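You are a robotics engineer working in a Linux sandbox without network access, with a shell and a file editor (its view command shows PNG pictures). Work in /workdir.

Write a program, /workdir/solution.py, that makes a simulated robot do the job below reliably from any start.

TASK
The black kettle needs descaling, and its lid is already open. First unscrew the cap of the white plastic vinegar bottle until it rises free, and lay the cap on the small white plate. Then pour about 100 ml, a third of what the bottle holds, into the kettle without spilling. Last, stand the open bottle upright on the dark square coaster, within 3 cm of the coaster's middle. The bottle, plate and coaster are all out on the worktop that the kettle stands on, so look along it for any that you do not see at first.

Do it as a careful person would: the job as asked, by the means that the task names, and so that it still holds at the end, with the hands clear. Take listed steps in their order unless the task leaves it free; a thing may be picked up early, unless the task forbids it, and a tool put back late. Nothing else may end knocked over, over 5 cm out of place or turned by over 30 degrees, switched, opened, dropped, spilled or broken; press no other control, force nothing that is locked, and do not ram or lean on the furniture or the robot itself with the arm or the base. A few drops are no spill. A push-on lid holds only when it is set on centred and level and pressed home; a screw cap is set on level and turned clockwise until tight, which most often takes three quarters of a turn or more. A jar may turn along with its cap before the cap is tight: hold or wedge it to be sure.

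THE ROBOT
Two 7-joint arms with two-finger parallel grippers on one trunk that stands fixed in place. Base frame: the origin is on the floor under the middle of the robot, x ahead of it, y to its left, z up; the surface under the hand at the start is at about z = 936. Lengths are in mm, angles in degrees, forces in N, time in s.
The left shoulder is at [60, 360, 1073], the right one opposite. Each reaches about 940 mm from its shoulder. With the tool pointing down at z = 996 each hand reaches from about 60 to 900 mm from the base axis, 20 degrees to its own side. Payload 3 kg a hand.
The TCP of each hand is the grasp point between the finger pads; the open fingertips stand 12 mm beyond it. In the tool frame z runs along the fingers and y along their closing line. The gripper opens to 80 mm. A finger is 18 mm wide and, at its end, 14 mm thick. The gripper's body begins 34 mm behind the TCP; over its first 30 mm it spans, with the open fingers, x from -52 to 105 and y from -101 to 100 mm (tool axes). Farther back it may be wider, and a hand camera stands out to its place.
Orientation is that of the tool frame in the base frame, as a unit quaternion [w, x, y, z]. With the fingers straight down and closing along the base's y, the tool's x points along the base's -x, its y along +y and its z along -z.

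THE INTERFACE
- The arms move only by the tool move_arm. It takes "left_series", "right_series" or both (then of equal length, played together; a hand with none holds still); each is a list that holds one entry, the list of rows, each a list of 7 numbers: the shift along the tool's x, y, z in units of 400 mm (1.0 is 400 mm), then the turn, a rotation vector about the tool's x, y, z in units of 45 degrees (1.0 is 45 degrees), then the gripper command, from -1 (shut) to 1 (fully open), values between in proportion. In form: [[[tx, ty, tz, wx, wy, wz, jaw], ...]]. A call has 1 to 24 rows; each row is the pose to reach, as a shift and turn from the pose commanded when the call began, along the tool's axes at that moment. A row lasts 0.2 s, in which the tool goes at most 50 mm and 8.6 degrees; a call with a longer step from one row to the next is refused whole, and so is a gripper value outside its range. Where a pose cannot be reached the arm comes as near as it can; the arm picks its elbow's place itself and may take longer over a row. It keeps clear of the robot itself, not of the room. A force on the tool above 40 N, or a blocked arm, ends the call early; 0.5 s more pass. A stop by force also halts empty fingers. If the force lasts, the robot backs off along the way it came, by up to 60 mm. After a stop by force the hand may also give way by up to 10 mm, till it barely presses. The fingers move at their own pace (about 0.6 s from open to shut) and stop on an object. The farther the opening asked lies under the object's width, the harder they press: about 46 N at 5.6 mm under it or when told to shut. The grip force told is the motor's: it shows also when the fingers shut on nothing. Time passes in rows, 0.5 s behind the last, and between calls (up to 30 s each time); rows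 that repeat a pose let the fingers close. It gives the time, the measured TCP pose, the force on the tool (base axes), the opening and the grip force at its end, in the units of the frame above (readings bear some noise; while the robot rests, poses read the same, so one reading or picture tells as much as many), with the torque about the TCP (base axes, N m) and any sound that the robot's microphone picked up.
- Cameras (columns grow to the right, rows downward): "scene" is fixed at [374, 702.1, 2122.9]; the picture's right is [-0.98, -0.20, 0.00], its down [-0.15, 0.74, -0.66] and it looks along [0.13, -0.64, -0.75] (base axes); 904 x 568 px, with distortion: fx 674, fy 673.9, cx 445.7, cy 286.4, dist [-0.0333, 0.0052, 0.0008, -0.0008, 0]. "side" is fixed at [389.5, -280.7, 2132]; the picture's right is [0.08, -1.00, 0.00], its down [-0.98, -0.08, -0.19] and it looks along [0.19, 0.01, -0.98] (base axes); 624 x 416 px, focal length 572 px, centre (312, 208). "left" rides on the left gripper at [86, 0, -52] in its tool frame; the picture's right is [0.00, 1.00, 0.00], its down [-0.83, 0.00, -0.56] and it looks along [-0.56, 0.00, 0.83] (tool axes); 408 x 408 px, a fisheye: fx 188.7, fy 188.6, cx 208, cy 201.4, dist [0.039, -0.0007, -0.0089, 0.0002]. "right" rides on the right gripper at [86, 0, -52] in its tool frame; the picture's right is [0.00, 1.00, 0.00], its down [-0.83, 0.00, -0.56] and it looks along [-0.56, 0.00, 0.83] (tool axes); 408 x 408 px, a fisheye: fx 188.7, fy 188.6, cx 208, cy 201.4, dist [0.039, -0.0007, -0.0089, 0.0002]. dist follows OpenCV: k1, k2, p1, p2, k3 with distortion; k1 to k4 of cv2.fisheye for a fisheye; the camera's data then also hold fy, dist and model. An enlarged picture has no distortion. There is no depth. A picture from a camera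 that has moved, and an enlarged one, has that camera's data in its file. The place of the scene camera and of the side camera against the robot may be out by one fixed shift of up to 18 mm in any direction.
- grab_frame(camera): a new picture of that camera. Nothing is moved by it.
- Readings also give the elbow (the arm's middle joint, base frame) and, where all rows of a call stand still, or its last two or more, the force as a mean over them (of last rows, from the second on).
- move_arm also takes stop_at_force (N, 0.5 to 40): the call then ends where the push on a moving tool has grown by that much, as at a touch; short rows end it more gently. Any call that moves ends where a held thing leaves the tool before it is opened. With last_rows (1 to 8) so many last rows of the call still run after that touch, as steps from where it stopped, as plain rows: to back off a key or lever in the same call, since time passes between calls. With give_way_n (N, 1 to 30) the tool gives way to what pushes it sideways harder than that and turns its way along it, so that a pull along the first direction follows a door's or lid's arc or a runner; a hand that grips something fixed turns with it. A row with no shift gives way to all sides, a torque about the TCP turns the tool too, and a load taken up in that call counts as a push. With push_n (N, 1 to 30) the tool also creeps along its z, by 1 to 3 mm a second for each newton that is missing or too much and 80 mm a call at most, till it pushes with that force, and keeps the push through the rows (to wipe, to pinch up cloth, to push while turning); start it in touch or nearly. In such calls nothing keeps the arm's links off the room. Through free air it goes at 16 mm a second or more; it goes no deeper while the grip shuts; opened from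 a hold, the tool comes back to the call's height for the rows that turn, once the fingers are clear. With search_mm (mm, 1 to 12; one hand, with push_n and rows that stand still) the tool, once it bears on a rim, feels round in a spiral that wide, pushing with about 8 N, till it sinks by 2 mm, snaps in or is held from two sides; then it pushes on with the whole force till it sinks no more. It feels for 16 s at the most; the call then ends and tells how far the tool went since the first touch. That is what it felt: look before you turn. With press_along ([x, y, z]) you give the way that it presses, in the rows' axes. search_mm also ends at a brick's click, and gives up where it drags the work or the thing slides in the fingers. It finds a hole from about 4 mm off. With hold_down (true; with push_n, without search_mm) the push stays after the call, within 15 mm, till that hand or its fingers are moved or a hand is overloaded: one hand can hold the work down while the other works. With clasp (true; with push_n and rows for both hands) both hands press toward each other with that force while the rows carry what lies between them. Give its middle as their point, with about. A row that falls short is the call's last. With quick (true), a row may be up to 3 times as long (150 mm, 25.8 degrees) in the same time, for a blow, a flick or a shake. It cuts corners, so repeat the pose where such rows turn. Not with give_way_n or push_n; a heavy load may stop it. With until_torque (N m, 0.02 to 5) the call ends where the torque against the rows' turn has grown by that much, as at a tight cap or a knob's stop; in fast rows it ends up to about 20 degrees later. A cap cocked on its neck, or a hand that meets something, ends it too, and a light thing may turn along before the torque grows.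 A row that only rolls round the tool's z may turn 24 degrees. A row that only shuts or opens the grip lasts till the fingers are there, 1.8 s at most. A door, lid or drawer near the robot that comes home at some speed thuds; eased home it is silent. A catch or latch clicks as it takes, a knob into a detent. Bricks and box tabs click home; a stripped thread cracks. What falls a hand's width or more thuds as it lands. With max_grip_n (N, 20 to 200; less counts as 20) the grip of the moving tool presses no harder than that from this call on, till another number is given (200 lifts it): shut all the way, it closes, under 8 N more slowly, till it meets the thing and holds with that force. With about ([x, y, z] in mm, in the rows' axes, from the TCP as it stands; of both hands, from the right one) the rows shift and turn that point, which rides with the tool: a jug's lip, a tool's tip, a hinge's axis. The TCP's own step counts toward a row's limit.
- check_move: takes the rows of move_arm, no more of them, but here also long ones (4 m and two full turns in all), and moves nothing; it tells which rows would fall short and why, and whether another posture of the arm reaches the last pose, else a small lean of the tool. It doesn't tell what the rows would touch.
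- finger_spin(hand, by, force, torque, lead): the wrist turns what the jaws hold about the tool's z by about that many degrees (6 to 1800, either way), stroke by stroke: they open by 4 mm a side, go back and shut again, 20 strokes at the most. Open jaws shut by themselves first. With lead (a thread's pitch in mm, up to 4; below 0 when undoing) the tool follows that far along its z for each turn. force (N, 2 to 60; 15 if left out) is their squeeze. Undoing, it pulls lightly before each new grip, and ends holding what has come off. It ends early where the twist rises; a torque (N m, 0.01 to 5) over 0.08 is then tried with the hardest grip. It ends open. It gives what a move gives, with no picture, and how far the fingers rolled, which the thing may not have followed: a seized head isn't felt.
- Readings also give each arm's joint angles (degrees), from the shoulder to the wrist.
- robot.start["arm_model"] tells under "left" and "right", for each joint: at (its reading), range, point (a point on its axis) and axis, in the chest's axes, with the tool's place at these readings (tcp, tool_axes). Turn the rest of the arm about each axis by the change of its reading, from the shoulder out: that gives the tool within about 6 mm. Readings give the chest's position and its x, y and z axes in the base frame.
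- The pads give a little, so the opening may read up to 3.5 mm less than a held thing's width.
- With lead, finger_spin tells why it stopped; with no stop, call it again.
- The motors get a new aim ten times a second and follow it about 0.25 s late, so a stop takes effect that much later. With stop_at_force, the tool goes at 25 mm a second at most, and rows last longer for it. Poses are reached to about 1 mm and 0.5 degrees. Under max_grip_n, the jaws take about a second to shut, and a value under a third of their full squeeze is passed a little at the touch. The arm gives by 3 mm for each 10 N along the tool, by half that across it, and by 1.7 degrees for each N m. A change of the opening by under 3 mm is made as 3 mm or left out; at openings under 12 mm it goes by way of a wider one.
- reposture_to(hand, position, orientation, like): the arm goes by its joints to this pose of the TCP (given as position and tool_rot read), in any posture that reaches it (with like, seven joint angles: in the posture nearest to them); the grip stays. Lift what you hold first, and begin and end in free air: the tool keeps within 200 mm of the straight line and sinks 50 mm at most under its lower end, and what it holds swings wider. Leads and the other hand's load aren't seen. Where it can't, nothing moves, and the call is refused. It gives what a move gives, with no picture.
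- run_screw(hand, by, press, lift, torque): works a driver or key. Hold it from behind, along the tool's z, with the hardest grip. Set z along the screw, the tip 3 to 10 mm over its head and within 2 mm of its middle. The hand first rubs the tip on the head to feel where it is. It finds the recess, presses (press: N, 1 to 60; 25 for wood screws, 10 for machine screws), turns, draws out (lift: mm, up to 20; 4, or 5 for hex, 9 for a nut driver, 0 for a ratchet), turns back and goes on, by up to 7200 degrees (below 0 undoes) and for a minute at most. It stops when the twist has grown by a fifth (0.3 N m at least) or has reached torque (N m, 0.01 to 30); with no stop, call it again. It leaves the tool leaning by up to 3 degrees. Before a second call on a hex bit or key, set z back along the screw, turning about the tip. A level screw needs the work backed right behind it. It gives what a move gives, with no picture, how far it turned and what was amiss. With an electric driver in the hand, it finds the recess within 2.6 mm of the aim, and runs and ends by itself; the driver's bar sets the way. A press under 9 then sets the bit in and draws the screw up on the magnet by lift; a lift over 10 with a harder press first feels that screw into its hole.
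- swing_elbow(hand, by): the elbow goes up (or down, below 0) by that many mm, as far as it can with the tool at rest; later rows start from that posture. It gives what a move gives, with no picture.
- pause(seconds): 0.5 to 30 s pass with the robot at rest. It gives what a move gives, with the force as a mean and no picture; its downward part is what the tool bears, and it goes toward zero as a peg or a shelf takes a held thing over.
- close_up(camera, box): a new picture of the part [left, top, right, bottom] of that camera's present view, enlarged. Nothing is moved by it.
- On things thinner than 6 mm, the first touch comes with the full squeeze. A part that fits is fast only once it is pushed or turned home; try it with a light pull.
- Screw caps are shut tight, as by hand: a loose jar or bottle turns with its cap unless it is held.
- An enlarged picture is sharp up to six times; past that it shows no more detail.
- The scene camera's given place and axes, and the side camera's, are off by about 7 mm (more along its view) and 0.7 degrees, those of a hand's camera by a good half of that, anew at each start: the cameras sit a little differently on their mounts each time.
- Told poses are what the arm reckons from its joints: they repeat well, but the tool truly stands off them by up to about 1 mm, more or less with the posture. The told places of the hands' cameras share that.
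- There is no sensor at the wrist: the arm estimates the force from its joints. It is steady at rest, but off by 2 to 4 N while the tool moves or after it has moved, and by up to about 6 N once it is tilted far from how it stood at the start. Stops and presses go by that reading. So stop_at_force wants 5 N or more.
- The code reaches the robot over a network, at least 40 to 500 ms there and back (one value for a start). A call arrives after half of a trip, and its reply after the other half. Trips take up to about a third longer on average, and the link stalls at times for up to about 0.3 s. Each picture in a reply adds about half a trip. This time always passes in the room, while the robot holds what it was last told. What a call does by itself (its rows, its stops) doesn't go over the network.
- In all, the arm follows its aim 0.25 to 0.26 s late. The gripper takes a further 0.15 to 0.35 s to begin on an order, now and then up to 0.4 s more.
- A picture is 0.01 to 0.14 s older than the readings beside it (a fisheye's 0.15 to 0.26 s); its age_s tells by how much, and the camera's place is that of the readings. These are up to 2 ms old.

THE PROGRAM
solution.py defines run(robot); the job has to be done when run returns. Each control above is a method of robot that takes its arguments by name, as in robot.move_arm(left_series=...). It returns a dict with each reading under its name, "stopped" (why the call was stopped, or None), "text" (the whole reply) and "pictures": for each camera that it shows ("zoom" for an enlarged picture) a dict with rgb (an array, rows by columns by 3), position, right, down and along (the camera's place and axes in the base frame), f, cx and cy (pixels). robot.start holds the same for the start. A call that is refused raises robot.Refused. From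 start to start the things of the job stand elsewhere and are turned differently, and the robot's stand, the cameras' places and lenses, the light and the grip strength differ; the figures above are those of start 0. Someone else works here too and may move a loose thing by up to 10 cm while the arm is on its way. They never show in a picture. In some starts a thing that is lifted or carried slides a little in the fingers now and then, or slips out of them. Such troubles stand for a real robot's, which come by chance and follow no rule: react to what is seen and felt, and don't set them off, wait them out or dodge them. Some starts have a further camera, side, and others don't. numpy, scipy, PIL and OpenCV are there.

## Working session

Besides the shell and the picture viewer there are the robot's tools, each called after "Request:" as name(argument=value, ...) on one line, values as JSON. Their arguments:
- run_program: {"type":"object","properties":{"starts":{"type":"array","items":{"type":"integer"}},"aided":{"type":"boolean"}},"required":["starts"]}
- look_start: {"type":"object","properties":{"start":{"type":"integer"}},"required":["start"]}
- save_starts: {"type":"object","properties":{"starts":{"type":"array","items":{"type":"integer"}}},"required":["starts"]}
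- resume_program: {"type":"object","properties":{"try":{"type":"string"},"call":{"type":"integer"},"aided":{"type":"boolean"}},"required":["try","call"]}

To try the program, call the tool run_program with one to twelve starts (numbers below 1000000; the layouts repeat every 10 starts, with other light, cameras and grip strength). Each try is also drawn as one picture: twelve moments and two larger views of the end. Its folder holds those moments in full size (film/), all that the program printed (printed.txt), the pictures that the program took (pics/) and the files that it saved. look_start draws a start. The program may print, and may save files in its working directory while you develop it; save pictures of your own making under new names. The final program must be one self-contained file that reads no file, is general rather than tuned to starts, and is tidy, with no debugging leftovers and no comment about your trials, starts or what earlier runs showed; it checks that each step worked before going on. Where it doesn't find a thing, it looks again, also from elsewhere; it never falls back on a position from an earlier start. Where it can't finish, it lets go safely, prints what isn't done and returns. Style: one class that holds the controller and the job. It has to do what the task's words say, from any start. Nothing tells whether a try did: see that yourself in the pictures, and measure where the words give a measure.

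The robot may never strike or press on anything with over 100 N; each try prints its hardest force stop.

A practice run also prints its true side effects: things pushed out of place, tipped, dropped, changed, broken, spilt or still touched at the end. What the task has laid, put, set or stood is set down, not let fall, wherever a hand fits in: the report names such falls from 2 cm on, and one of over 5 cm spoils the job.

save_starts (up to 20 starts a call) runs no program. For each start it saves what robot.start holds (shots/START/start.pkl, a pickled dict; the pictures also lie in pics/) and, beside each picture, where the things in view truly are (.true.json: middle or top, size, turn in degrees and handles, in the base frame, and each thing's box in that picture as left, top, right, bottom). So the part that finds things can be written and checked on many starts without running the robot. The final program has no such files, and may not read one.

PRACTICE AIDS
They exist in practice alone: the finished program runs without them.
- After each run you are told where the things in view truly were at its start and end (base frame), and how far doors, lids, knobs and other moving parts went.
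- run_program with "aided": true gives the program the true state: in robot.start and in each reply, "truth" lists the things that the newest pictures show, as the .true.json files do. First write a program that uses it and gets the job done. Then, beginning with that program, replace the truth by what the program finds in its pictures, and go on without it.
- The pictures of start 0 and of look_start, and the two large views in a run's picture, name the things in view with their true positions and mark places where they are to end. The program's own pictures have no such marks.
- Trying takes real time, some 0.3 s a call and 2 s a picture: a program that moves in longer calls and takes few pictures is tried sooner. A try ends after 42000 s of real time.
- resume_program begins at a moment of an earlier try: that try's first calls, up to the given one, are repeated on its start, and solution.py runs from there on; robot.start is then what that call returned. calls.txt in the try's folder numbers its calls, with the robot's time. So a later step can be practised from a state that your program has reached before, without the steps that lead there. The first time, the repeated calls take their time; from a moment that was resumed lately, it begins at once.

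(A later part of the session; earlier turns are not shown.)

```bash
cd /workdir; mkdir -p dev view; cat > dev/mont.py <<'E'
import sys,pickle,numpy as np,cv2
def mont(ims,cols,scale=1.0,labels=None):
    ims=[cv2.resize(i,None,fx=scale,fy=scale,interpolation=cv2.INTER_AREA if scale<1 else cv2.INTER_CUBIC) for i in ims]
    h=max(i.shape[0] for i in ims); w=max(i.shape[1] for i in ims)
    rows=(len(ims)+cols-1)//cols
    o=np.zeros((rows*h,cols*w,3),np.uint8)
    for k,i in enumerate(ims):
        r,c=divmod(k,cols); o[r*h:r*h+i.shape[0],c*w:c*w+i.shape[1]]=i
        if labels: cv2.putText(o,str(labels[k]),(c*w+4,r*h+16),0,0.55,(255,0,255),2)
    return o
def save(p,im): cv2.imwrite(p,im[...,::-1])
def load(p): return cv2.imread(p)[...,::-1].copy()
E
python3 -c "
import sys; sys.path.insert(0,'dev')
from mont import *
D=[pickle.load(open(f'shots/{s}/start.pkl','rb')) for s in range(20)]
save('view/scene.png',mont([d['pictures']['scene']['rgb'] for d in D[:12]],3,0.65,list(range(12))))
save('view/side.png',mont([d['pictures']['side']['rgb'] for d in D[:12]],3,0.8,list(range(12))))
save('view/right.png',mont([d['pictures']['right']['rgb'] for d in D[:12]],4,1,list(range(12))))
for d in D: print([ (c,p['rgb'].shape,p['f']) for c,p in d['pictures'].items()], d['pictures']['side']['position'])
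"
```

```text
[('scene', (568, 904, 3), 674.0), ('right', (408, 408, 3), 188.7), ('left', (408, 408, 3), 188.7), ('side', (416, 624, 3), 571.5)] [ 389.5 -280.7 2132. ]
[('scene', (568, 904, 3), 525.0), ('right', (408, 408, 3), 188.7), ('left', (408, 408, 3), 188.7), ('side', (416, 624, 3), 571.5)] [ 311.9 -202.1 2090.9]
[('scene', (568, 904, 3), 749.5), ('right', (408, 408, 3), 188.7), ('left', (408, 408, 3), 188.7), ('side', (416, 624, 3), 446.5)] [ 466.7  -92.5 2175.3]
[('scene', (568, 904, 3), 749.5), ('right', (408, 408, 3), 188.7), ('left', (408, 408, 3), 188.7), ('side', (416, 624, 3), 441.5)] [ 465.7 -492.9 2171.9]
[('scene', (568, 904, 3), 567.8), ('right', (408, 408, 3), 188.7), ('left', (408, 408, 3), 188.7), ('side', (416, 624, 3), 544.7)] [ 506.2 -448.1 2109. ]
[('scene', (568, 904, 3), 749.5), ('right', (408, 408, 3), 188.7), ('left', (408, 408, 3), 188.7), ('side', (416, 624, 3), 571.5)] [ 529.3 -142.8 2137.4]
[('scene', (568, 904, 3), 749.5), ('right', (408, 408, 3), 188.7), ('left', (408, 408, 3), 188.7), ('side', (416, 624, 3), 444.1)] [ 375.2   18.3 2107.1]
[('scene', (568, 904, 3), 749.5), ('right', (408, 408, 3), 188.7), ('left', (408, 408, 3), 188.7), ('side', (416, 624, 3), 571.5)] [ 356.1 -237.2 2136.3]
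[('scene', (568, 904, 3), 749.5), ('right', (408, 408, 3), 188.7), ('left', (408, 408, 3), 188.7), ('side', (416, 624, 3), 571.5)] [ 426.9 -274.6 2154.9]
[('scene', (568, 904, 3), 749.5), ('right', (408, 408, 3), 188.7), ('left', (408, 408, 3), 188.7), ('side', (416, 624, 3), 571.5)] [ 411.1 -429.8 2071.1]
[('scene', (568, 904, 3), 749.5), ('right', (408, 408, 3), 188.7), ('left', (408, 408, 3), 188.7), ('side', (416, 624, 3), 571.5)] [ 332.8  -56.3 2107.1]
[('scene', (568, 904, 3), 749.5), ('right', (408, 408, 3), 188.7), ('left', (408, 408, 3), 188.7), ('side', (416, 624, 3), 571.5)] [ 322.8 -111.4 2078.3]
[('scene', (568, 904, 3), 749.5), ('right', (408, 408, 3), 188.7), ('left', (408, 408, 3), 188.7), ('side', (416, 624, 3), 479.9)] [ 393.2 -300.3 2165. ]
[('scene', (568, 904, 3), 749.5), ('right', (408, 408, 3), 188.7), ('left', (408, 408, 3), 188.7), ('side', (416, 624, 3), 423.9)] [ 509.5 -323.  2204.9]
[('scene', (568, 904, 3), 482.8), ('right', (408, 408, 3), 188.7), ('left', (408, 408, 3), 188.7), ('side', (416, 624, 3), 571.5)] [ 503.1 -347.6 2135.8]
[('scene', (568, 904, 3), 749.5), ('right', (408, 408, 3), 188.7), ('left', (408, 408, 3), 188.7), ('side', (416, 624, 3), 571.5)] [ 441.5 -110.5 2118.1]
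[('scene', (568, 904, 3), 749.5), ('right', (408, 408, 3), 188.7), ('left', (408, 408, 3), 188.7), ('side', (416, 624, 3), 571.5)] [ 353.8 -111.6 2131.9]
[('scene', (568, 904, 3), 513.4), ('right', (408, 408, 3), 188.7), ('left', (408, 408, 3), 188.7), ('side', (416, 624, 3), 450.4)] [ 501.4 -219.3 2164.5]
[('scene', (568, 904, 3), 492.1), ('right', (408, 408, 3), 188.7), ('left', (408, 408, 3), 188.7), ('side', (416, 624, 3), 571.5)] [ 329.5 -277.7 2127.8]
[('scene', (568, 904, 3), 749.5), ('right', (408, 408, 3), 188.7), ('left', (408, 408, 3), 188.7), ('side', (416, 624, 3), 545.2)] [ 420.4   75.  2061.7]
```

View /workdir/view/scene.png

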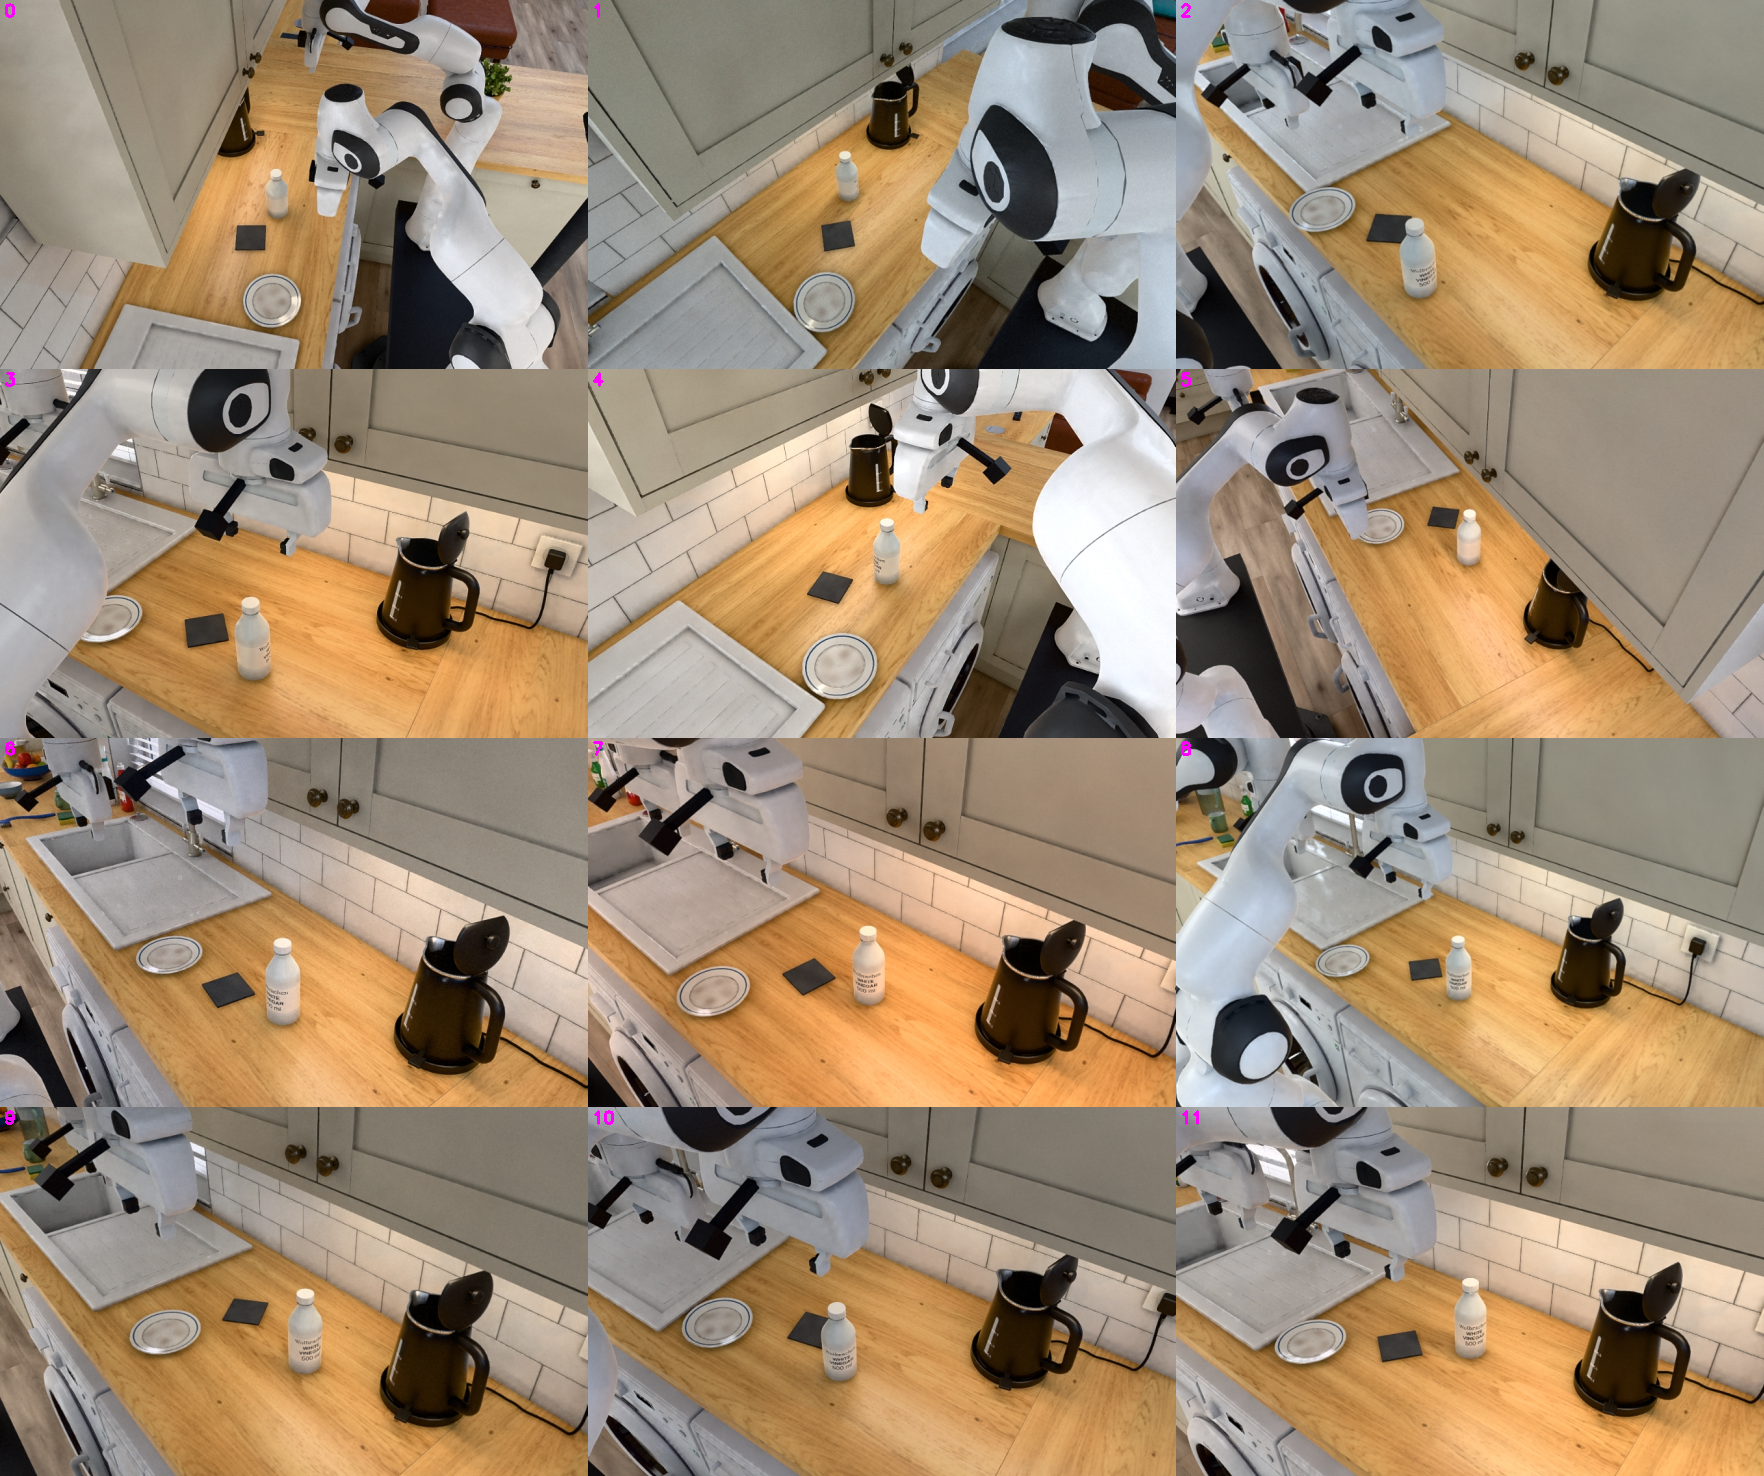

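View /workdir/view/right.png

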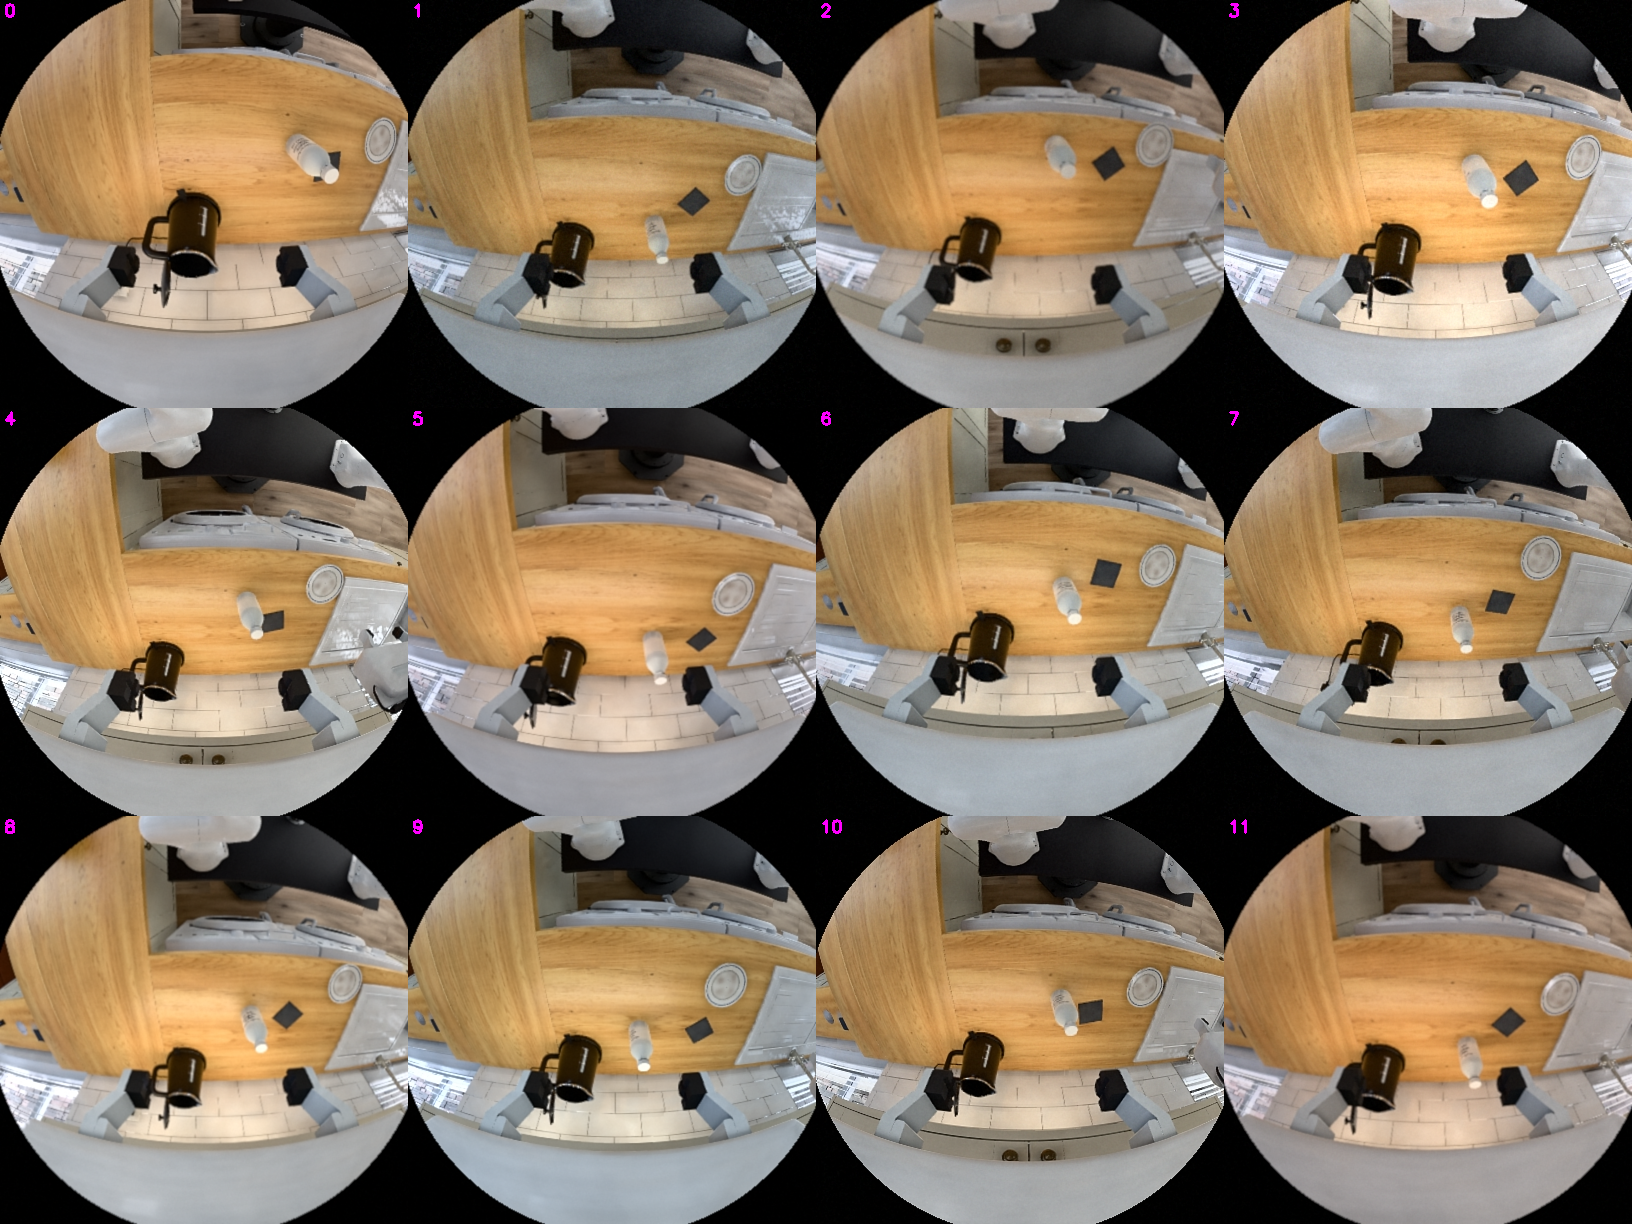

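```bash
cd /workdir; cat > dev/geo.py <<'E'
import numpy as np, cv2, json, pickle, glob
from mont import *
def project(c,P):
    P=np.asarray(P,float); d=P-np.asarray(c['position'])
    x=d@np.asarray(c['right']); y=d@np.asarray(c['down']); z=d@np.asarray(c['along'])
    m=c.get('model'); fy=c.get('fy',c['f'])
    if m=='fisheye':
        r=np.hypot(x,y)+1e-9; t=np.arctan2(r,z); k=c['dist']; t2=t*t
        s=t*(1+t2*(k[0]+t2*(k[1]+t2*(k[2]+t2*k[3]))))/r
        a,b=x*s,y*s
    else:
        z=np.maximum(z,1e-3); a,b=x/z,y/z
        if m:
            k1,k2,p1,p2,k3=c['dist']; r2=a*a+b*b; g=1+r2*(k1+r2*(k2+r2*k3))
            a,b=a*g+2*p1*a*b+p2*(r2+2*a*a), b*g+p1*(r2+2*b*b)+2*p2*a*b
    return np.stack([c['f']*a+c['cx'],fy*b+c['cy']],-1)
def ray(c,uv):
    uv=np.asarray(uv,float); a=(uv[...,0]-c['cx'])/c['f']; b=(uv[...,1]-c['cy'])/c.get('fy',c['f'])
    m=c.get('model')
    if m=='fisheye':
        r=np.hypot(a,b)+1e-9; t=r.copy(); k=c['dist']
        for _ in range(12):
            t2=t*t; t=r/(1+t2*(k[0]+t2*(k[1]+t2*(k[2]+t2*k[3]))))
        d=np.stack([a/r*np.sin(t),b/r*np.sin(t),np.cos(t)],-1)
    else:
        x,y=a,b
        if m:
            k1,k2,p1,p2,k3=c['dist']
            for _ in range(10):
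                r2=x*x+y*y; g=1+r2*(k1+r2*(k2+r2*k3))
                x,y=(a-2*p1*x*y-p2*(r2+2*x*x))/g,(b-p1*(r2+2*y*y)-2*p2*x*y)/g
        d=np.stack([x,y,np.ones_like(x)],-1); d/=np.linalg.norm(d,axis=-1,keepdims=True)
    return d@np.array([c['right'],c['down'],c['along']])
def tri(cs,uvs):
    A=np.zeros((3,3)); b=np.zeros(3)
    for c,uv in zip(cs,uvs):
        d=ray(c,uv); M=np.eye(3)-np.outer(d,d); A+=M; b+=M@np.asarray(c['position'])
    return np.linalg.solve(A,b)
def ortho(c,z,x0=250,x1=1100,y0=-900,y1=500,res=2):
    X,Y=np.meshgrid(np.arange(x1,x0,-res),np.arange(y1,y0,-res),indexing='ij')
    uv=project(c,np.stack([X,Y,np.full(X.shape,z)],-1)).astype(np.float32)
    return cv2.remap(c['rgb'],uv[...,0],uv[...,1],cv2.INTER_LINEAR)
def start(s): return pickle.load(open(f'/workdir/shots/{s}/start.pkl','rb'))
def truth(s):
    seen={}
    for f in glob.glob(f'/workdir/shots/{s}/pics/*.true.json'):
        for t in json.load(open(f))['things']: seen.setdefault(t['name'],t)
    return seen
def pic(path):
    c=json.load(open(path[:-4]+'.json')); c['rgb']=load(path); return c
E
python3 -c "
import sys; sys.path.insert(0,'dev')
from geo import *
ims=[]
for s,cam in [(0,'side'),(0,'right'),(7,'side'),(4,'right')]:
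    o=ortho(start(s)['pictures'][cam],936,200,1200,-1000,600)
    for x in range(200,1200,100):
        r=(1200-x)//2; cv2.line(o,(0,r),(800,r),(0,0,255),1); cv2.putText(o,str(x),(0,r-2),0,.4,(255,0,0),1)
    for y in range(-1000,600,200):
        r=(600-y)//2; cv2.line(o,(r,0),(r,500),(0,0,255),1); cv2.putText(o,str(y),(r,12),0,.4,(255,0,0),1)
    ims.append(o)
save('view/a.png',mont(ims,2))
"
cat > solution.py <<'E'
import numpy as np
def run(robot):
    s=robot.start
    print([m for m in dir(robot) if not m.startswith('_')])
    for t in s['truth']: print(t)
    def box(c,p,half):
        d=np.array(p)-c['position']; z=d@c['along']
        u=c['cx']+c['f']*(d@c['right'])/z; v=c['cy']+c['f']*(d@c['down'])/z; h=c['f']*half/z
        return [int(u-h),int(v-h),int(u+h),int(v+h)]
    T={t['name']:t for t in s['truth']}
    c=s['pictures']['scene']
    r=robot.close_up(camera='scene',box=box(c,T['white vinegar bottle']['centre'],110))
    print({k:v for k,v in r.items() if k!='pictures'})
    print({n:{k:(v.shape if k=='rgb' else v) for k,v in p.items()} for n,p in r['pictures'].items()})
    r=robot.close_up(camera='scene',box=box(c,np.array(T['electric kettle']['centre'])+[0,0,40],180))
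    r=robot.close_up(camera='right',box=[90,230,160,300])
    print({n:{k:(v.shape if k=='rgb' else v) for k,v in p.items()} for n,p in r['pictures'].items()})
    r=robot.close_up(camera='right',box=[90,200,330,330])
    print({n:{k:(v.shape if k=='rgb' else v) for k,v in p.items()} for n,p in r['pictures'].items()})
    r=robot.move_arm(right_series=[[[0,0,0.05,0,0,0,1]]])
    print(r['text']); print(list(r), list(r['pictures']))
    r=robot.pause(seconds=2); print(r['text'])
    r=robot.check_move(right_series=[[[0,0,0.05,0,0,0,1],[-2,0,0.05,0,0,0,1]]]); print(r)
E
```

```text
(no output)
```

View /workdir/view/a.png

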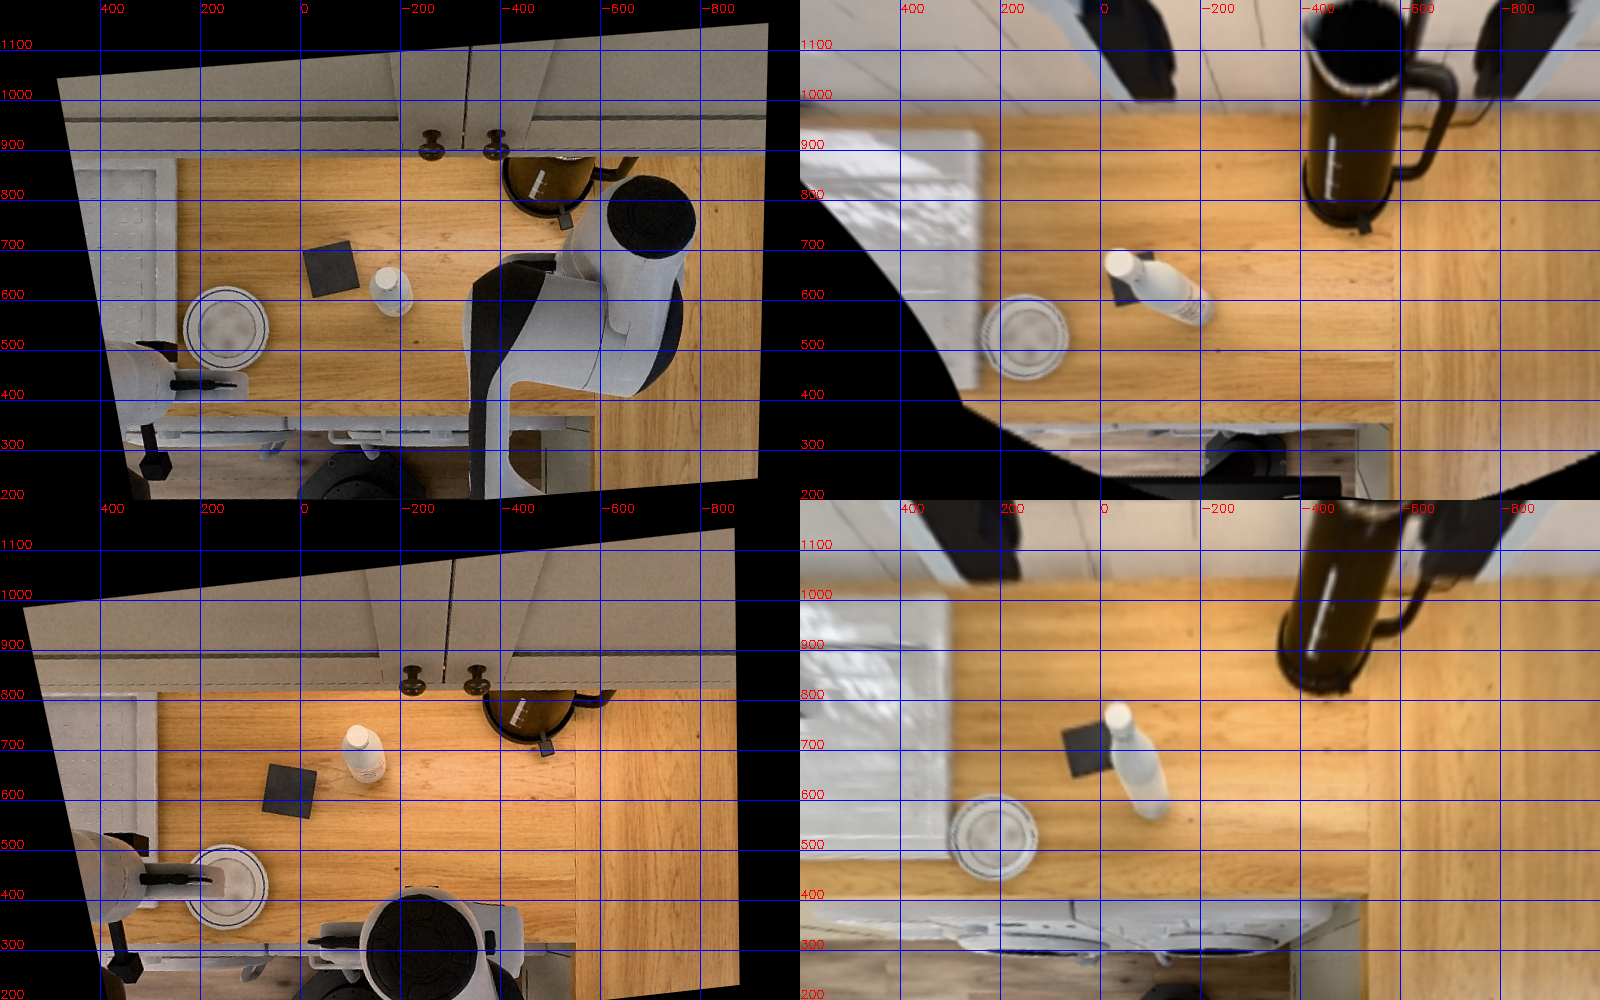

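Request:
run_program(starts=[6], aided=true)

```text
start 6: the program ran to its end; ended at 5 s after 7 calls; force stops 0; side effects: none; picture: runs/002_start6/film.png
truly, at the start (base frame, mm): white vinegar bottle middle [591.0, -279.0, 1030.0], turned -79.0 degrees; used plate middle [489.0, 74.0, 944.0], turned 71.0 degrees; electric kettle middle [787.0, -571.0, 1050.0], turned -105.0 degrees; slate coaster middle [540.0, -130.0, 939.0], turned 83.0 degrees; lid middle [591.0, -279.0, 1119.0], turned -79.0 degrees
truly, at the end (base frame, mm): white vinegar bottle middle [591.0, -279.0, 1030.0], turned -79.0 degrees; used plate middle [489.0, 74.0, 944.0], turned 71.0 degrees; electric kettle middle [787.0, -571.0, 1050.0], turned -105.0 degrees; slate coaster middle [540.0, -130.0, 939.0], turned 83.0 degrees; lid middle [591.0, -279.0, 1119.0], turned -79.0 degrees
ow a turn about the tool's z of: [140.0, -290.0]
chest position: [0.3, 0.1, 1073.0]
chest axes: [[1.0, 0.0, 0.0], [0.0, 1.0, -0.0001], [0.0, 0.0001, 1.0]]
['stopped', 'text', 'clock', 'left_position', 'left_tool_rot', 'left_ft_force', 'left_wrist_torque', 'left_gripper_width', 'left_gripper_force', 'left_joint angles', 'left_elbow', 'right_position', 'right_tool_rot', 'right_ft_force', 'right_wrist_torque', 'right_gripper_width', 'right_gripper_force', 'right_joint angles', 'right_elbow', "right joints allow a turn about the tool's z of", 'chest position', 'chest axes', 'truth', 'pictures'] []
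clock: 4.3
left_position: [335.0, -25.9, 1357.1]
left_tool_rot: [0.0, 0.0, 1.0, 0.0]
left_ft_force: [0.5, -0.3, 1.5]
left_mean force: [0.45, -0.24, 1.42]
left_wrist_torque: [0.0, 0.02, 0.03]
left_gripper_width: 80.0
left_gripper_force: 0.0
left_joint angles: [46.2, -9.5, 7.2, 86.6, 1.2, 102.9, 53.6]
left_elbow: [72.0, 332.1, 1398.1]
right_position: [386.2, -409.1, 1435.4]
right_tool_rot: [0.0, 0.001, 1.0, 0.0]
right_ft_force: [-0.4, 0.5, 1.2]
right_mean force: [-0.39, 0.45, 1.2]
right_wrist_torque: [-0.22, -0.11, 0.06]
right_gripper_width: 80.0
right_gripper_force: 0.0
right_joint angles: [0.6, -25.8, -5.4, 88.4, -2.6, 117.3, -5.3]
right_elbow: [-3.0, -367.9, 1393.0]
chest position: [0.3, 0.0, 1073.0]
chest axes: [[1.0, 0.0, 0.0], [0.0, 1.0, 0.0], [0.0, 0.0, 1.0]]
{'stopped': None, 'text': 'right hand would fall short: row 2 (row 2: the arm is stretched; short by 575.0 mm and 0.0 degrees; no clear posture reaches the last pose from here)', 'right hand would fall short': 'row 2 (row 2: the arm is stretched; short by 575.0 mm and 0.0 degrees; no clear posture reaches the last pose from here)', 'truth': [{'name': 'white vinegar bottle', 'centre': [591.0, -279.0, 1030.0], 'size': [72.0, 72.0, 188.0], 'yaw': -79.0, 'tilt': 0, 'foot_top_z': [936.0, 1124.0]}, {'name': 'used plate', 'centre': [489.0, 74.0, 944.0], 'size': [170.0, 162.0, 17.0], 'yaw': 71.0, 'tilt': 0, 'foot_top_z': [936.0, 953.0]}, {'name': 'electric kettle', 'centre': [787.0, -571.0, 1050.0], 'size': [219.0, 156.0, 196.0], 'yaw': -105.0, 'tilt': 0, 'foot_top_z': [952.0, 1148.0], 'handles': [[762.0, -661.0, 1065.0]]}, {'name': 'slate coaster', 'centre': [540.0, -130.0, 939.0], 'size': [96.0, 96.0, 6.0], 'yaw': 83.0, 'tilt': 0, 'foot_top_z': [936.0, 942.0]}, {'name': 'lid', 'centre': [591.0, -279.0, 1119.0], 'size':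 [36.0, 36.0, 16.0], 'yaw': -79.0, 'tilt': 0, 'foot_top_z': [1111.0, 1127.0]}], 'pictures': {}}
```

```bash
cd /workdir; ls runs/002_start6 runs/002_start6/pics; cat runs/002_start6/calls.txt; head -c 4500 runs/002_start6/printed.txt | cut -c1-700
```

```text
runs/002_start6:
calls.txt
film
film.png
pics
printed.txt
solution.py

runs/002_start6/pics:
000_left.json
000_left.png
000_right.json
000_right.png
000_scene.json
000_scene.png
000_side.json
000_side.png
001_zoom.json
001_zoom.png
002_zoom.json
002_zoom.png
003_zoom.json
003_zoom.png
004_zoom.json
004_zoom.png
1 0.1 s close_up
2 0.3 s close_up
3 0.6 s close_up
4 0.8 s close_up
5 1.7 s move_arm
6 4.3 s pause
7 4.4 s check_move
['Refused', 'start']
{'name': 'white vinegar bottle', 'centre': [591.0, -279.0, 1030.0], 'size': [72.0, 72.0, 188.0], 'yaw': -79.0, 'tilt': 0, 'foot_top_z': [936.0, 1124.0]}
{'name': 'used plate', 'centre': [489.0, 74.0, 944.0], 'size': [170.0, 162.0, 17.0], 'yaw': 71.0, 'tilt': 0, 'foot_top_z': [936.0, 953.0]}
{'name': 'electric kettle', 'centre': [787.0, -571.0, 1050.0], 'size': [219.0, 156.0, 196.0], 'yaw': -105.0, 'tilt': 0, 'foot_top_z': [952.0, 1148.0], 'handles': [[762.0, -661.0, 1065.0]]}
{'name': 'slate coaster', 'centre': [540.0, -130.0, 939.0], 'size': [96.0, 96.0, 6.0], 'yaw': 83.0, 'tilt': 0, 'foot_top_z': [936.0, 942.0]}
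{'name': 'lid', 'centre': [591.0, -279.0, 1119.0], 'size': [36.0, 36.0, 16.0], 'yaw': -79.0, 'tilt': 0, 'foot_top_z': [1111.0, 1127.0]}
{'stopped': None, 'text': '3.58 times; it has an f, cx and cy of its own', '3.58 times; it has an f, cx and cy of its own': '', 'truth': [{'name': 'white vinegar bottle', 'centre': [591.0, -279.0, 1030.0], 'size': [72.0, 72.0, 188.0], 'yaw': -79.0, 'tilt': 0, 'foot_top_z': [936.0, 1124.0]}, {'name': 'used plate', 'centre': [489.0, 74.0, 944.0], 'size': [170.0, 162.0, 17.0], 'yaw': 71.0, 'tilt': 0, 'foot_top_z': [936.0, 953.0]}, {'name': 'electric kettle', 'centre': [787.0, -571.0, 1050.0], 'size': [219.0, 156.0, 196.0], 'yaw': -105.0, 'tilt': 0, 'foot_top_z': [952.0, 1148.0], 'handles': [[762.0, -661.0, 1065.0]]}, {'name': 'slate coaster', 'centre': [540.0, -130.0, 939.0], 'size': [96.0, 96.
{'zoom': {'position': array([ 106.6, -936.8, 1679.3]), 'right': array([ 0.7919, -0.6107,  0.    ]), 'down': array([-0.3215, -0.4169, -0.8502]), 'along': array([ 0.5192,  0.6732, -0.5265]), 'f': 2685.0, 'cx': 499.0, 'cy': -31.0, 'age_s': 0.026, 'rgb': (571, 904, 3)}}
{'zoom': {'position': array([ 298.7, -409.8, 1507.4]), 'right': array([ 9.e-04,  1.e+00, -6.e-04]), 'down': array([ 8.280e-01, -4.000e-04,  5.609e-01]), 'along': array([ 0.5609, -0.001 , -0.828 ]), 'f': 778.5, 'cx': 611.3, 'cy': -112.4, 'age_s': 0.216, 'rgb': (408, 408, 3)}}
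{'zoom': {'position': array([ 298.7, -409.9, 1507.4]), 'right': array([ 1.e-03,  1.e+00, -6.e-04]), 'down': array([ 8.280e-01, -5.000e-04,  5.609e-01]), 'along': array([ 0.5609, -0.001 , -0.828 ]), 'f': 233.5, 'cx': 199.1, 'cy': 94.8, 'age_s': 0.216, 'rgb': (408, 408, 3)}}
clock: 1.7
left_position: [335.1, -25.8, 1357.0]
left_tool_rot: [0.0, 0.0, 1.0, 0.0]
left_ft_force: [0.5, 0.0, 1.6]
left_wrist_torque: [-0.02, -0.03, 0.02]
left_gripper_width: 80.0
left_gripper_force: 0.1
left_joint angles: [46.2, -9.5, 7.2, 86.6, 1.2, 102.9, 53.6]
left_elbow: [72.0, 332.1, 1398.1]
right_position: [386.2, -408.9, 1435.3]
right_tool_rot: [-0.001, 0.001, 1.0, 0.0]
right_ft_force: [-0.5, 0.4, 1.3]
right_wrist_torque: [-0.16, -0.12, 0.07]
right_gripper_width: 80.0
right_gripper_force: 0.1
right_joint angles: [0.6, -25.7, -5.4, 88.4, -2.6, 117.4, -5.3]
right_elbow: [-3.0, -367.9, 1393.0]
right joints allow a turn about the tool's z of: [140.0, -290.0]
chest position: [0.3, 0.1, 1073.0]
chest axes: [[1.0, 0.0, 0.0], [0.0, 1.0, -0.0001], [0.0, 0.0001, 1.0]]
['stopped', 'text', 'clock', 'left_position', 'left_tool_rot', 'left_ft_force', 'left_wrist_torque', 'left_gripper_width', 'left_gripper_force', 'left_joint angles', 'left_elbow', 'right_position', 'right_tool_rot', 'right_ft_force', 'right_wrist_torque', 'right_gripper_width', 'right_gripper_force', 'right_joint angles', 'right_elbow', "right joints allow a turn about the tool's z of", 'chest position', 'chest axes', 'truth', 'pictures'] []
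clock: 4.3
left_position: [335.0, -25.9, 1357.1]
left_tool_rot: [0.0, 0.0, 1.0, 0.0]
left_ft_force: [0.5, -0.3, 1.5]
left_mean force: [0.45, -0.24, 1.42]
left_wrist_torque: [0.0, 0.02, 0.03]
left_gripper_width: 80.0
left_gripper_force: 0.0
left_joint angles: [46.2, -9.5, 7.2, 86.6, 1.2, 102.9, 53.6]
left_elbow: [72.0, 332.1, 1398.1]
right_position: [386.2, -409.1, 1435.4]
right_tool_rot: [0.0, 0.001, 1.0, 0.0]
right_ft_force: [-0.4, 0.5, 1.2]
right_mean force: [-0.39, 0.45, 1.2]
right_wrist_torque: [-0.22, -0.11, 0.06]
right_gripper_width: 80.0
right_gripper_force: 0.0
right_joint angles: [0.6, -25.8, -5.4, 88.4, -2.6, 117.3, -5.3]
right_elbow: [-3.0, -367.9, 1393.0]
chest position: [0.3, 0.0, 1073.0]
chest axes: [[1.0, 0.0, 0.0], [0.0, 1.0, 0.0], [0.0, 0.0, 1.0]]
{'s
```

```bash
cd /workdir; python3 -c "
import sys; sys.path.insert(0,'dev')
from geo import *
I=[load(f'runs/002_start6/pics/00{i}_zoom.png') for i in (1,2,3,4)]
a=np.hstack([I[0],I[1]]) if I[0].shape[0]==I[1].shape[0] else mont(I[:2],2)
b=mont(I[2:],2,1.3)
o=np.zeros((a.shape[0]+b.shape[0],a.shape[1],3),np.uint8); o[:a.shape[0]]=a; o[a.shape[0]:,:b.shape[1]]=b
save('view/a.png',o)
"
```

```text
(no output)
```

View /workdir/view/a.png

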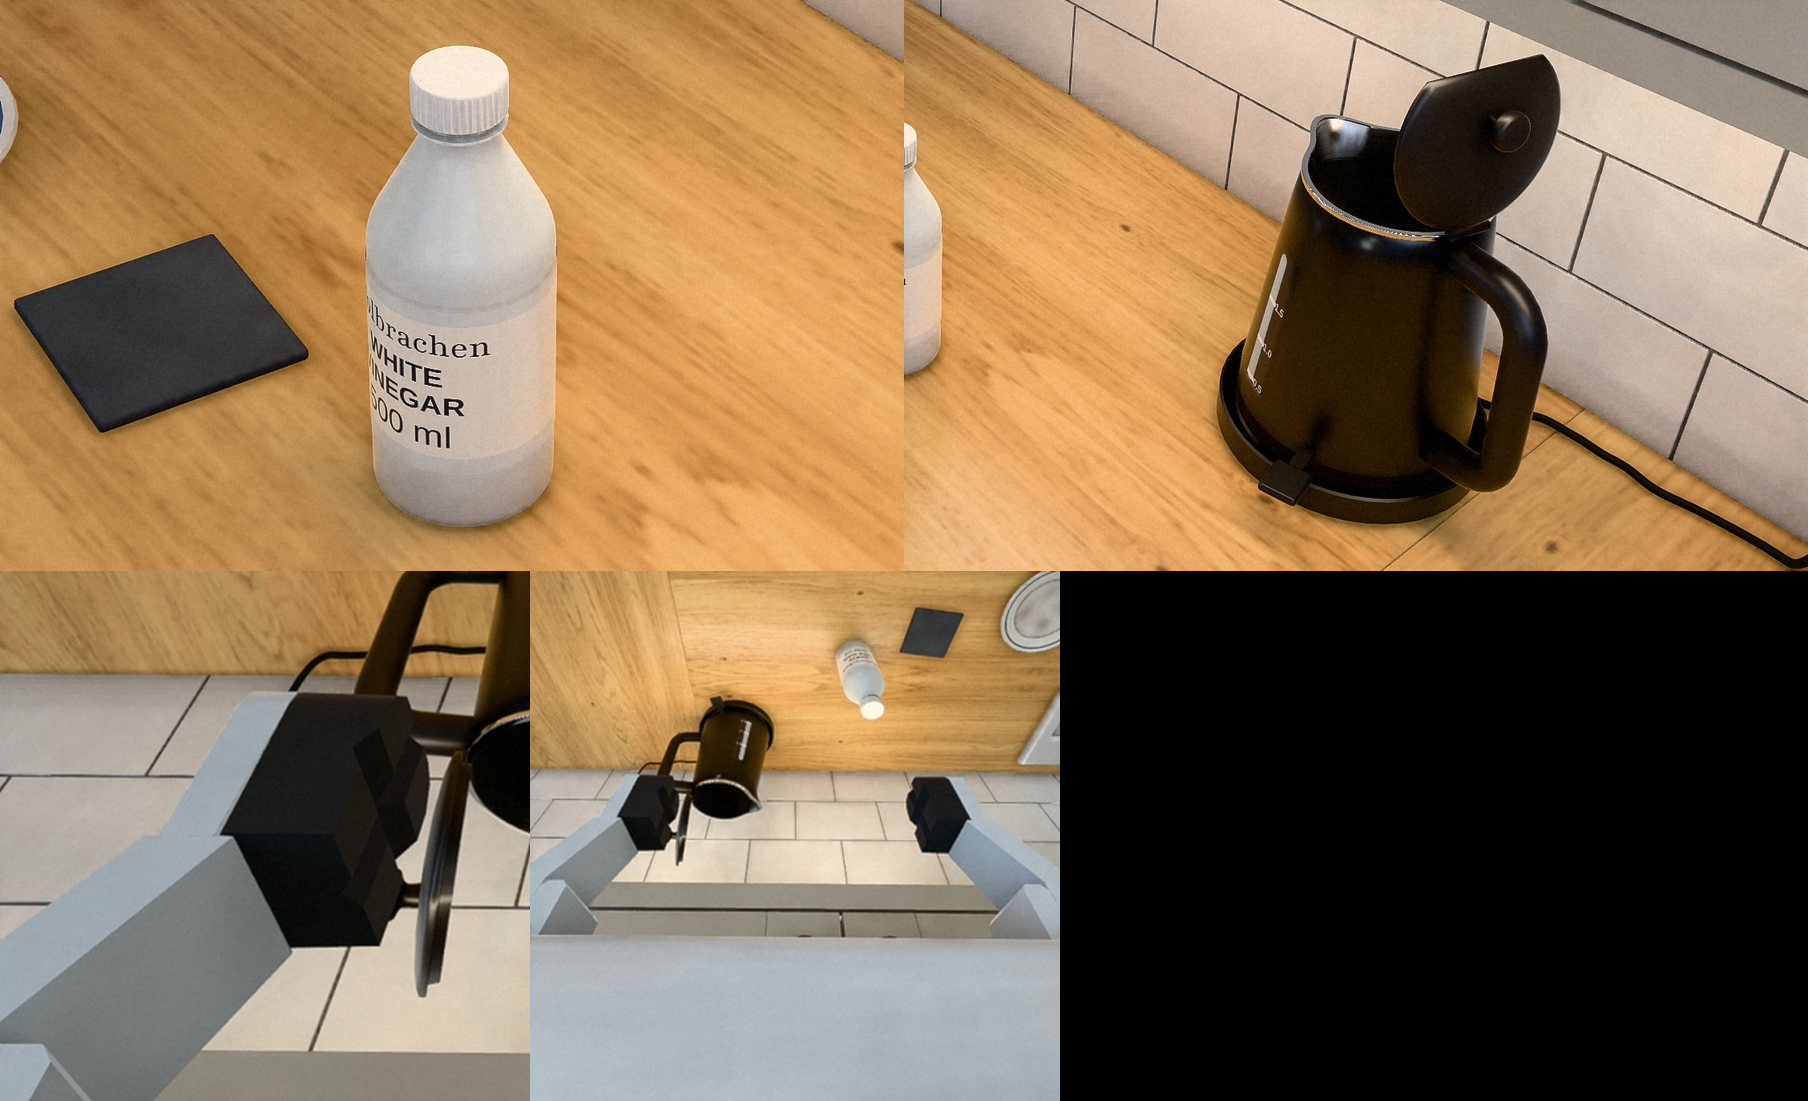

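```bash
cd /workdir; python3 -c "
import sys; sys.path.insert(0,'dev')
from geo import *
# knobs
def K(s): return np.array(truth(s)['electric kettle']['centre'])*[1,1,0]
def cam(s,n):
    c=dict(start(s)['pictures'][n]); c['position']=c['position']-K(s); return c
cs=[cam(2,'scene'),cam(6,'scene'),cam(0,'side'),cam(0,'scene'),cam(9,'scene')]
k1=[((1524-1176)/.65,60/.65),(317/.65,(797-738)/.65),(322,79),(382,112),(295/.65,(1153-1107)/.65)]
k2=[((1558-1176)/.65,75/.65),(348/.65,(808-738)/.65),(380,83),(393,89),(327/.65,(1166-1107)/.65)]
print(tri(cs,k1),tri(cs,k2))
# lower front edge of the cupboard: line parallel to y through (x,z)
from scipy.optimize import least_squares
obs=[(cam(0,'side'),(100,72)),(cam(0,'side'),(500,101)),(cam(0,'scene'),(256,411)),(cam(6,'scene'),(587/.65,(937-738)/.65)),(cam(2,'scene'),((1763-1176)/.65,212/.65)),(cam(5,'scene'),((1688-1176)/.65,(702-369)/.65))]
def res(p):
    r=[]
    for c,uv in obs:
        d=ray(c,uv); n=np.cross(d,[0,1,0]); n/=np.linalg.norm(n); r.append(n@(np.array([p[0],0,p[1]])-c['position']))
    return r
o=least_squares(res,[-100,1400]); print(o.x,o.fun)
for c,uv in (obs[2],obs[5]):
    d=ray(c,uv); print(c['position']+d*(o.x[1]-c['position'][2])/d[2])
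# bottle profile
c=pic('runs/002_start6/pics/001_zoom.png')
B=np.array([591,-279,936.])
im=cv2.resize(c['rgb'],None,fx=2,fy=2,interpolation=cv2.INTER_CUBIC)
a=np.linspace(0,2*np.pi,100)
for z,r in [(0,33),(25,36),(90,36),(100,36),(120,36),(165,16),(175,18),(191,18)]:
    uv=project(c,B+np.stack([r*np.cos(a),r*np.sin(a),0*a+z],-1))*2
    for p in uv: cv2.circle(im,(int(p[0]),int(p[1])),1,(255,0,0),-1)
g=cv2.resize(c['rgb'],None,fx=2,fy=2,interpolation=cv2.INTER_CUBIC).astype(float)
g=np.clip((g-120)*2.2,0,255).astype(np.uint8)
save('view/a.png',np.hstack([im[:,650:1200],g[:,650:1200]]))
"
```

```text
[-147.19449375  249.65665002 1435.87501707] [-147.17051898  174.18436588 1435.23080202]
[-134.05835364 1370.35059729] [-2.88480354 -3.49276755  1.7105139  -8.07038185  7.9665527   4.27253684]
[-135.92344032  833.69532046 1370.35059729]
[-139.19787272 -401.4420296  1370.35059729]
```

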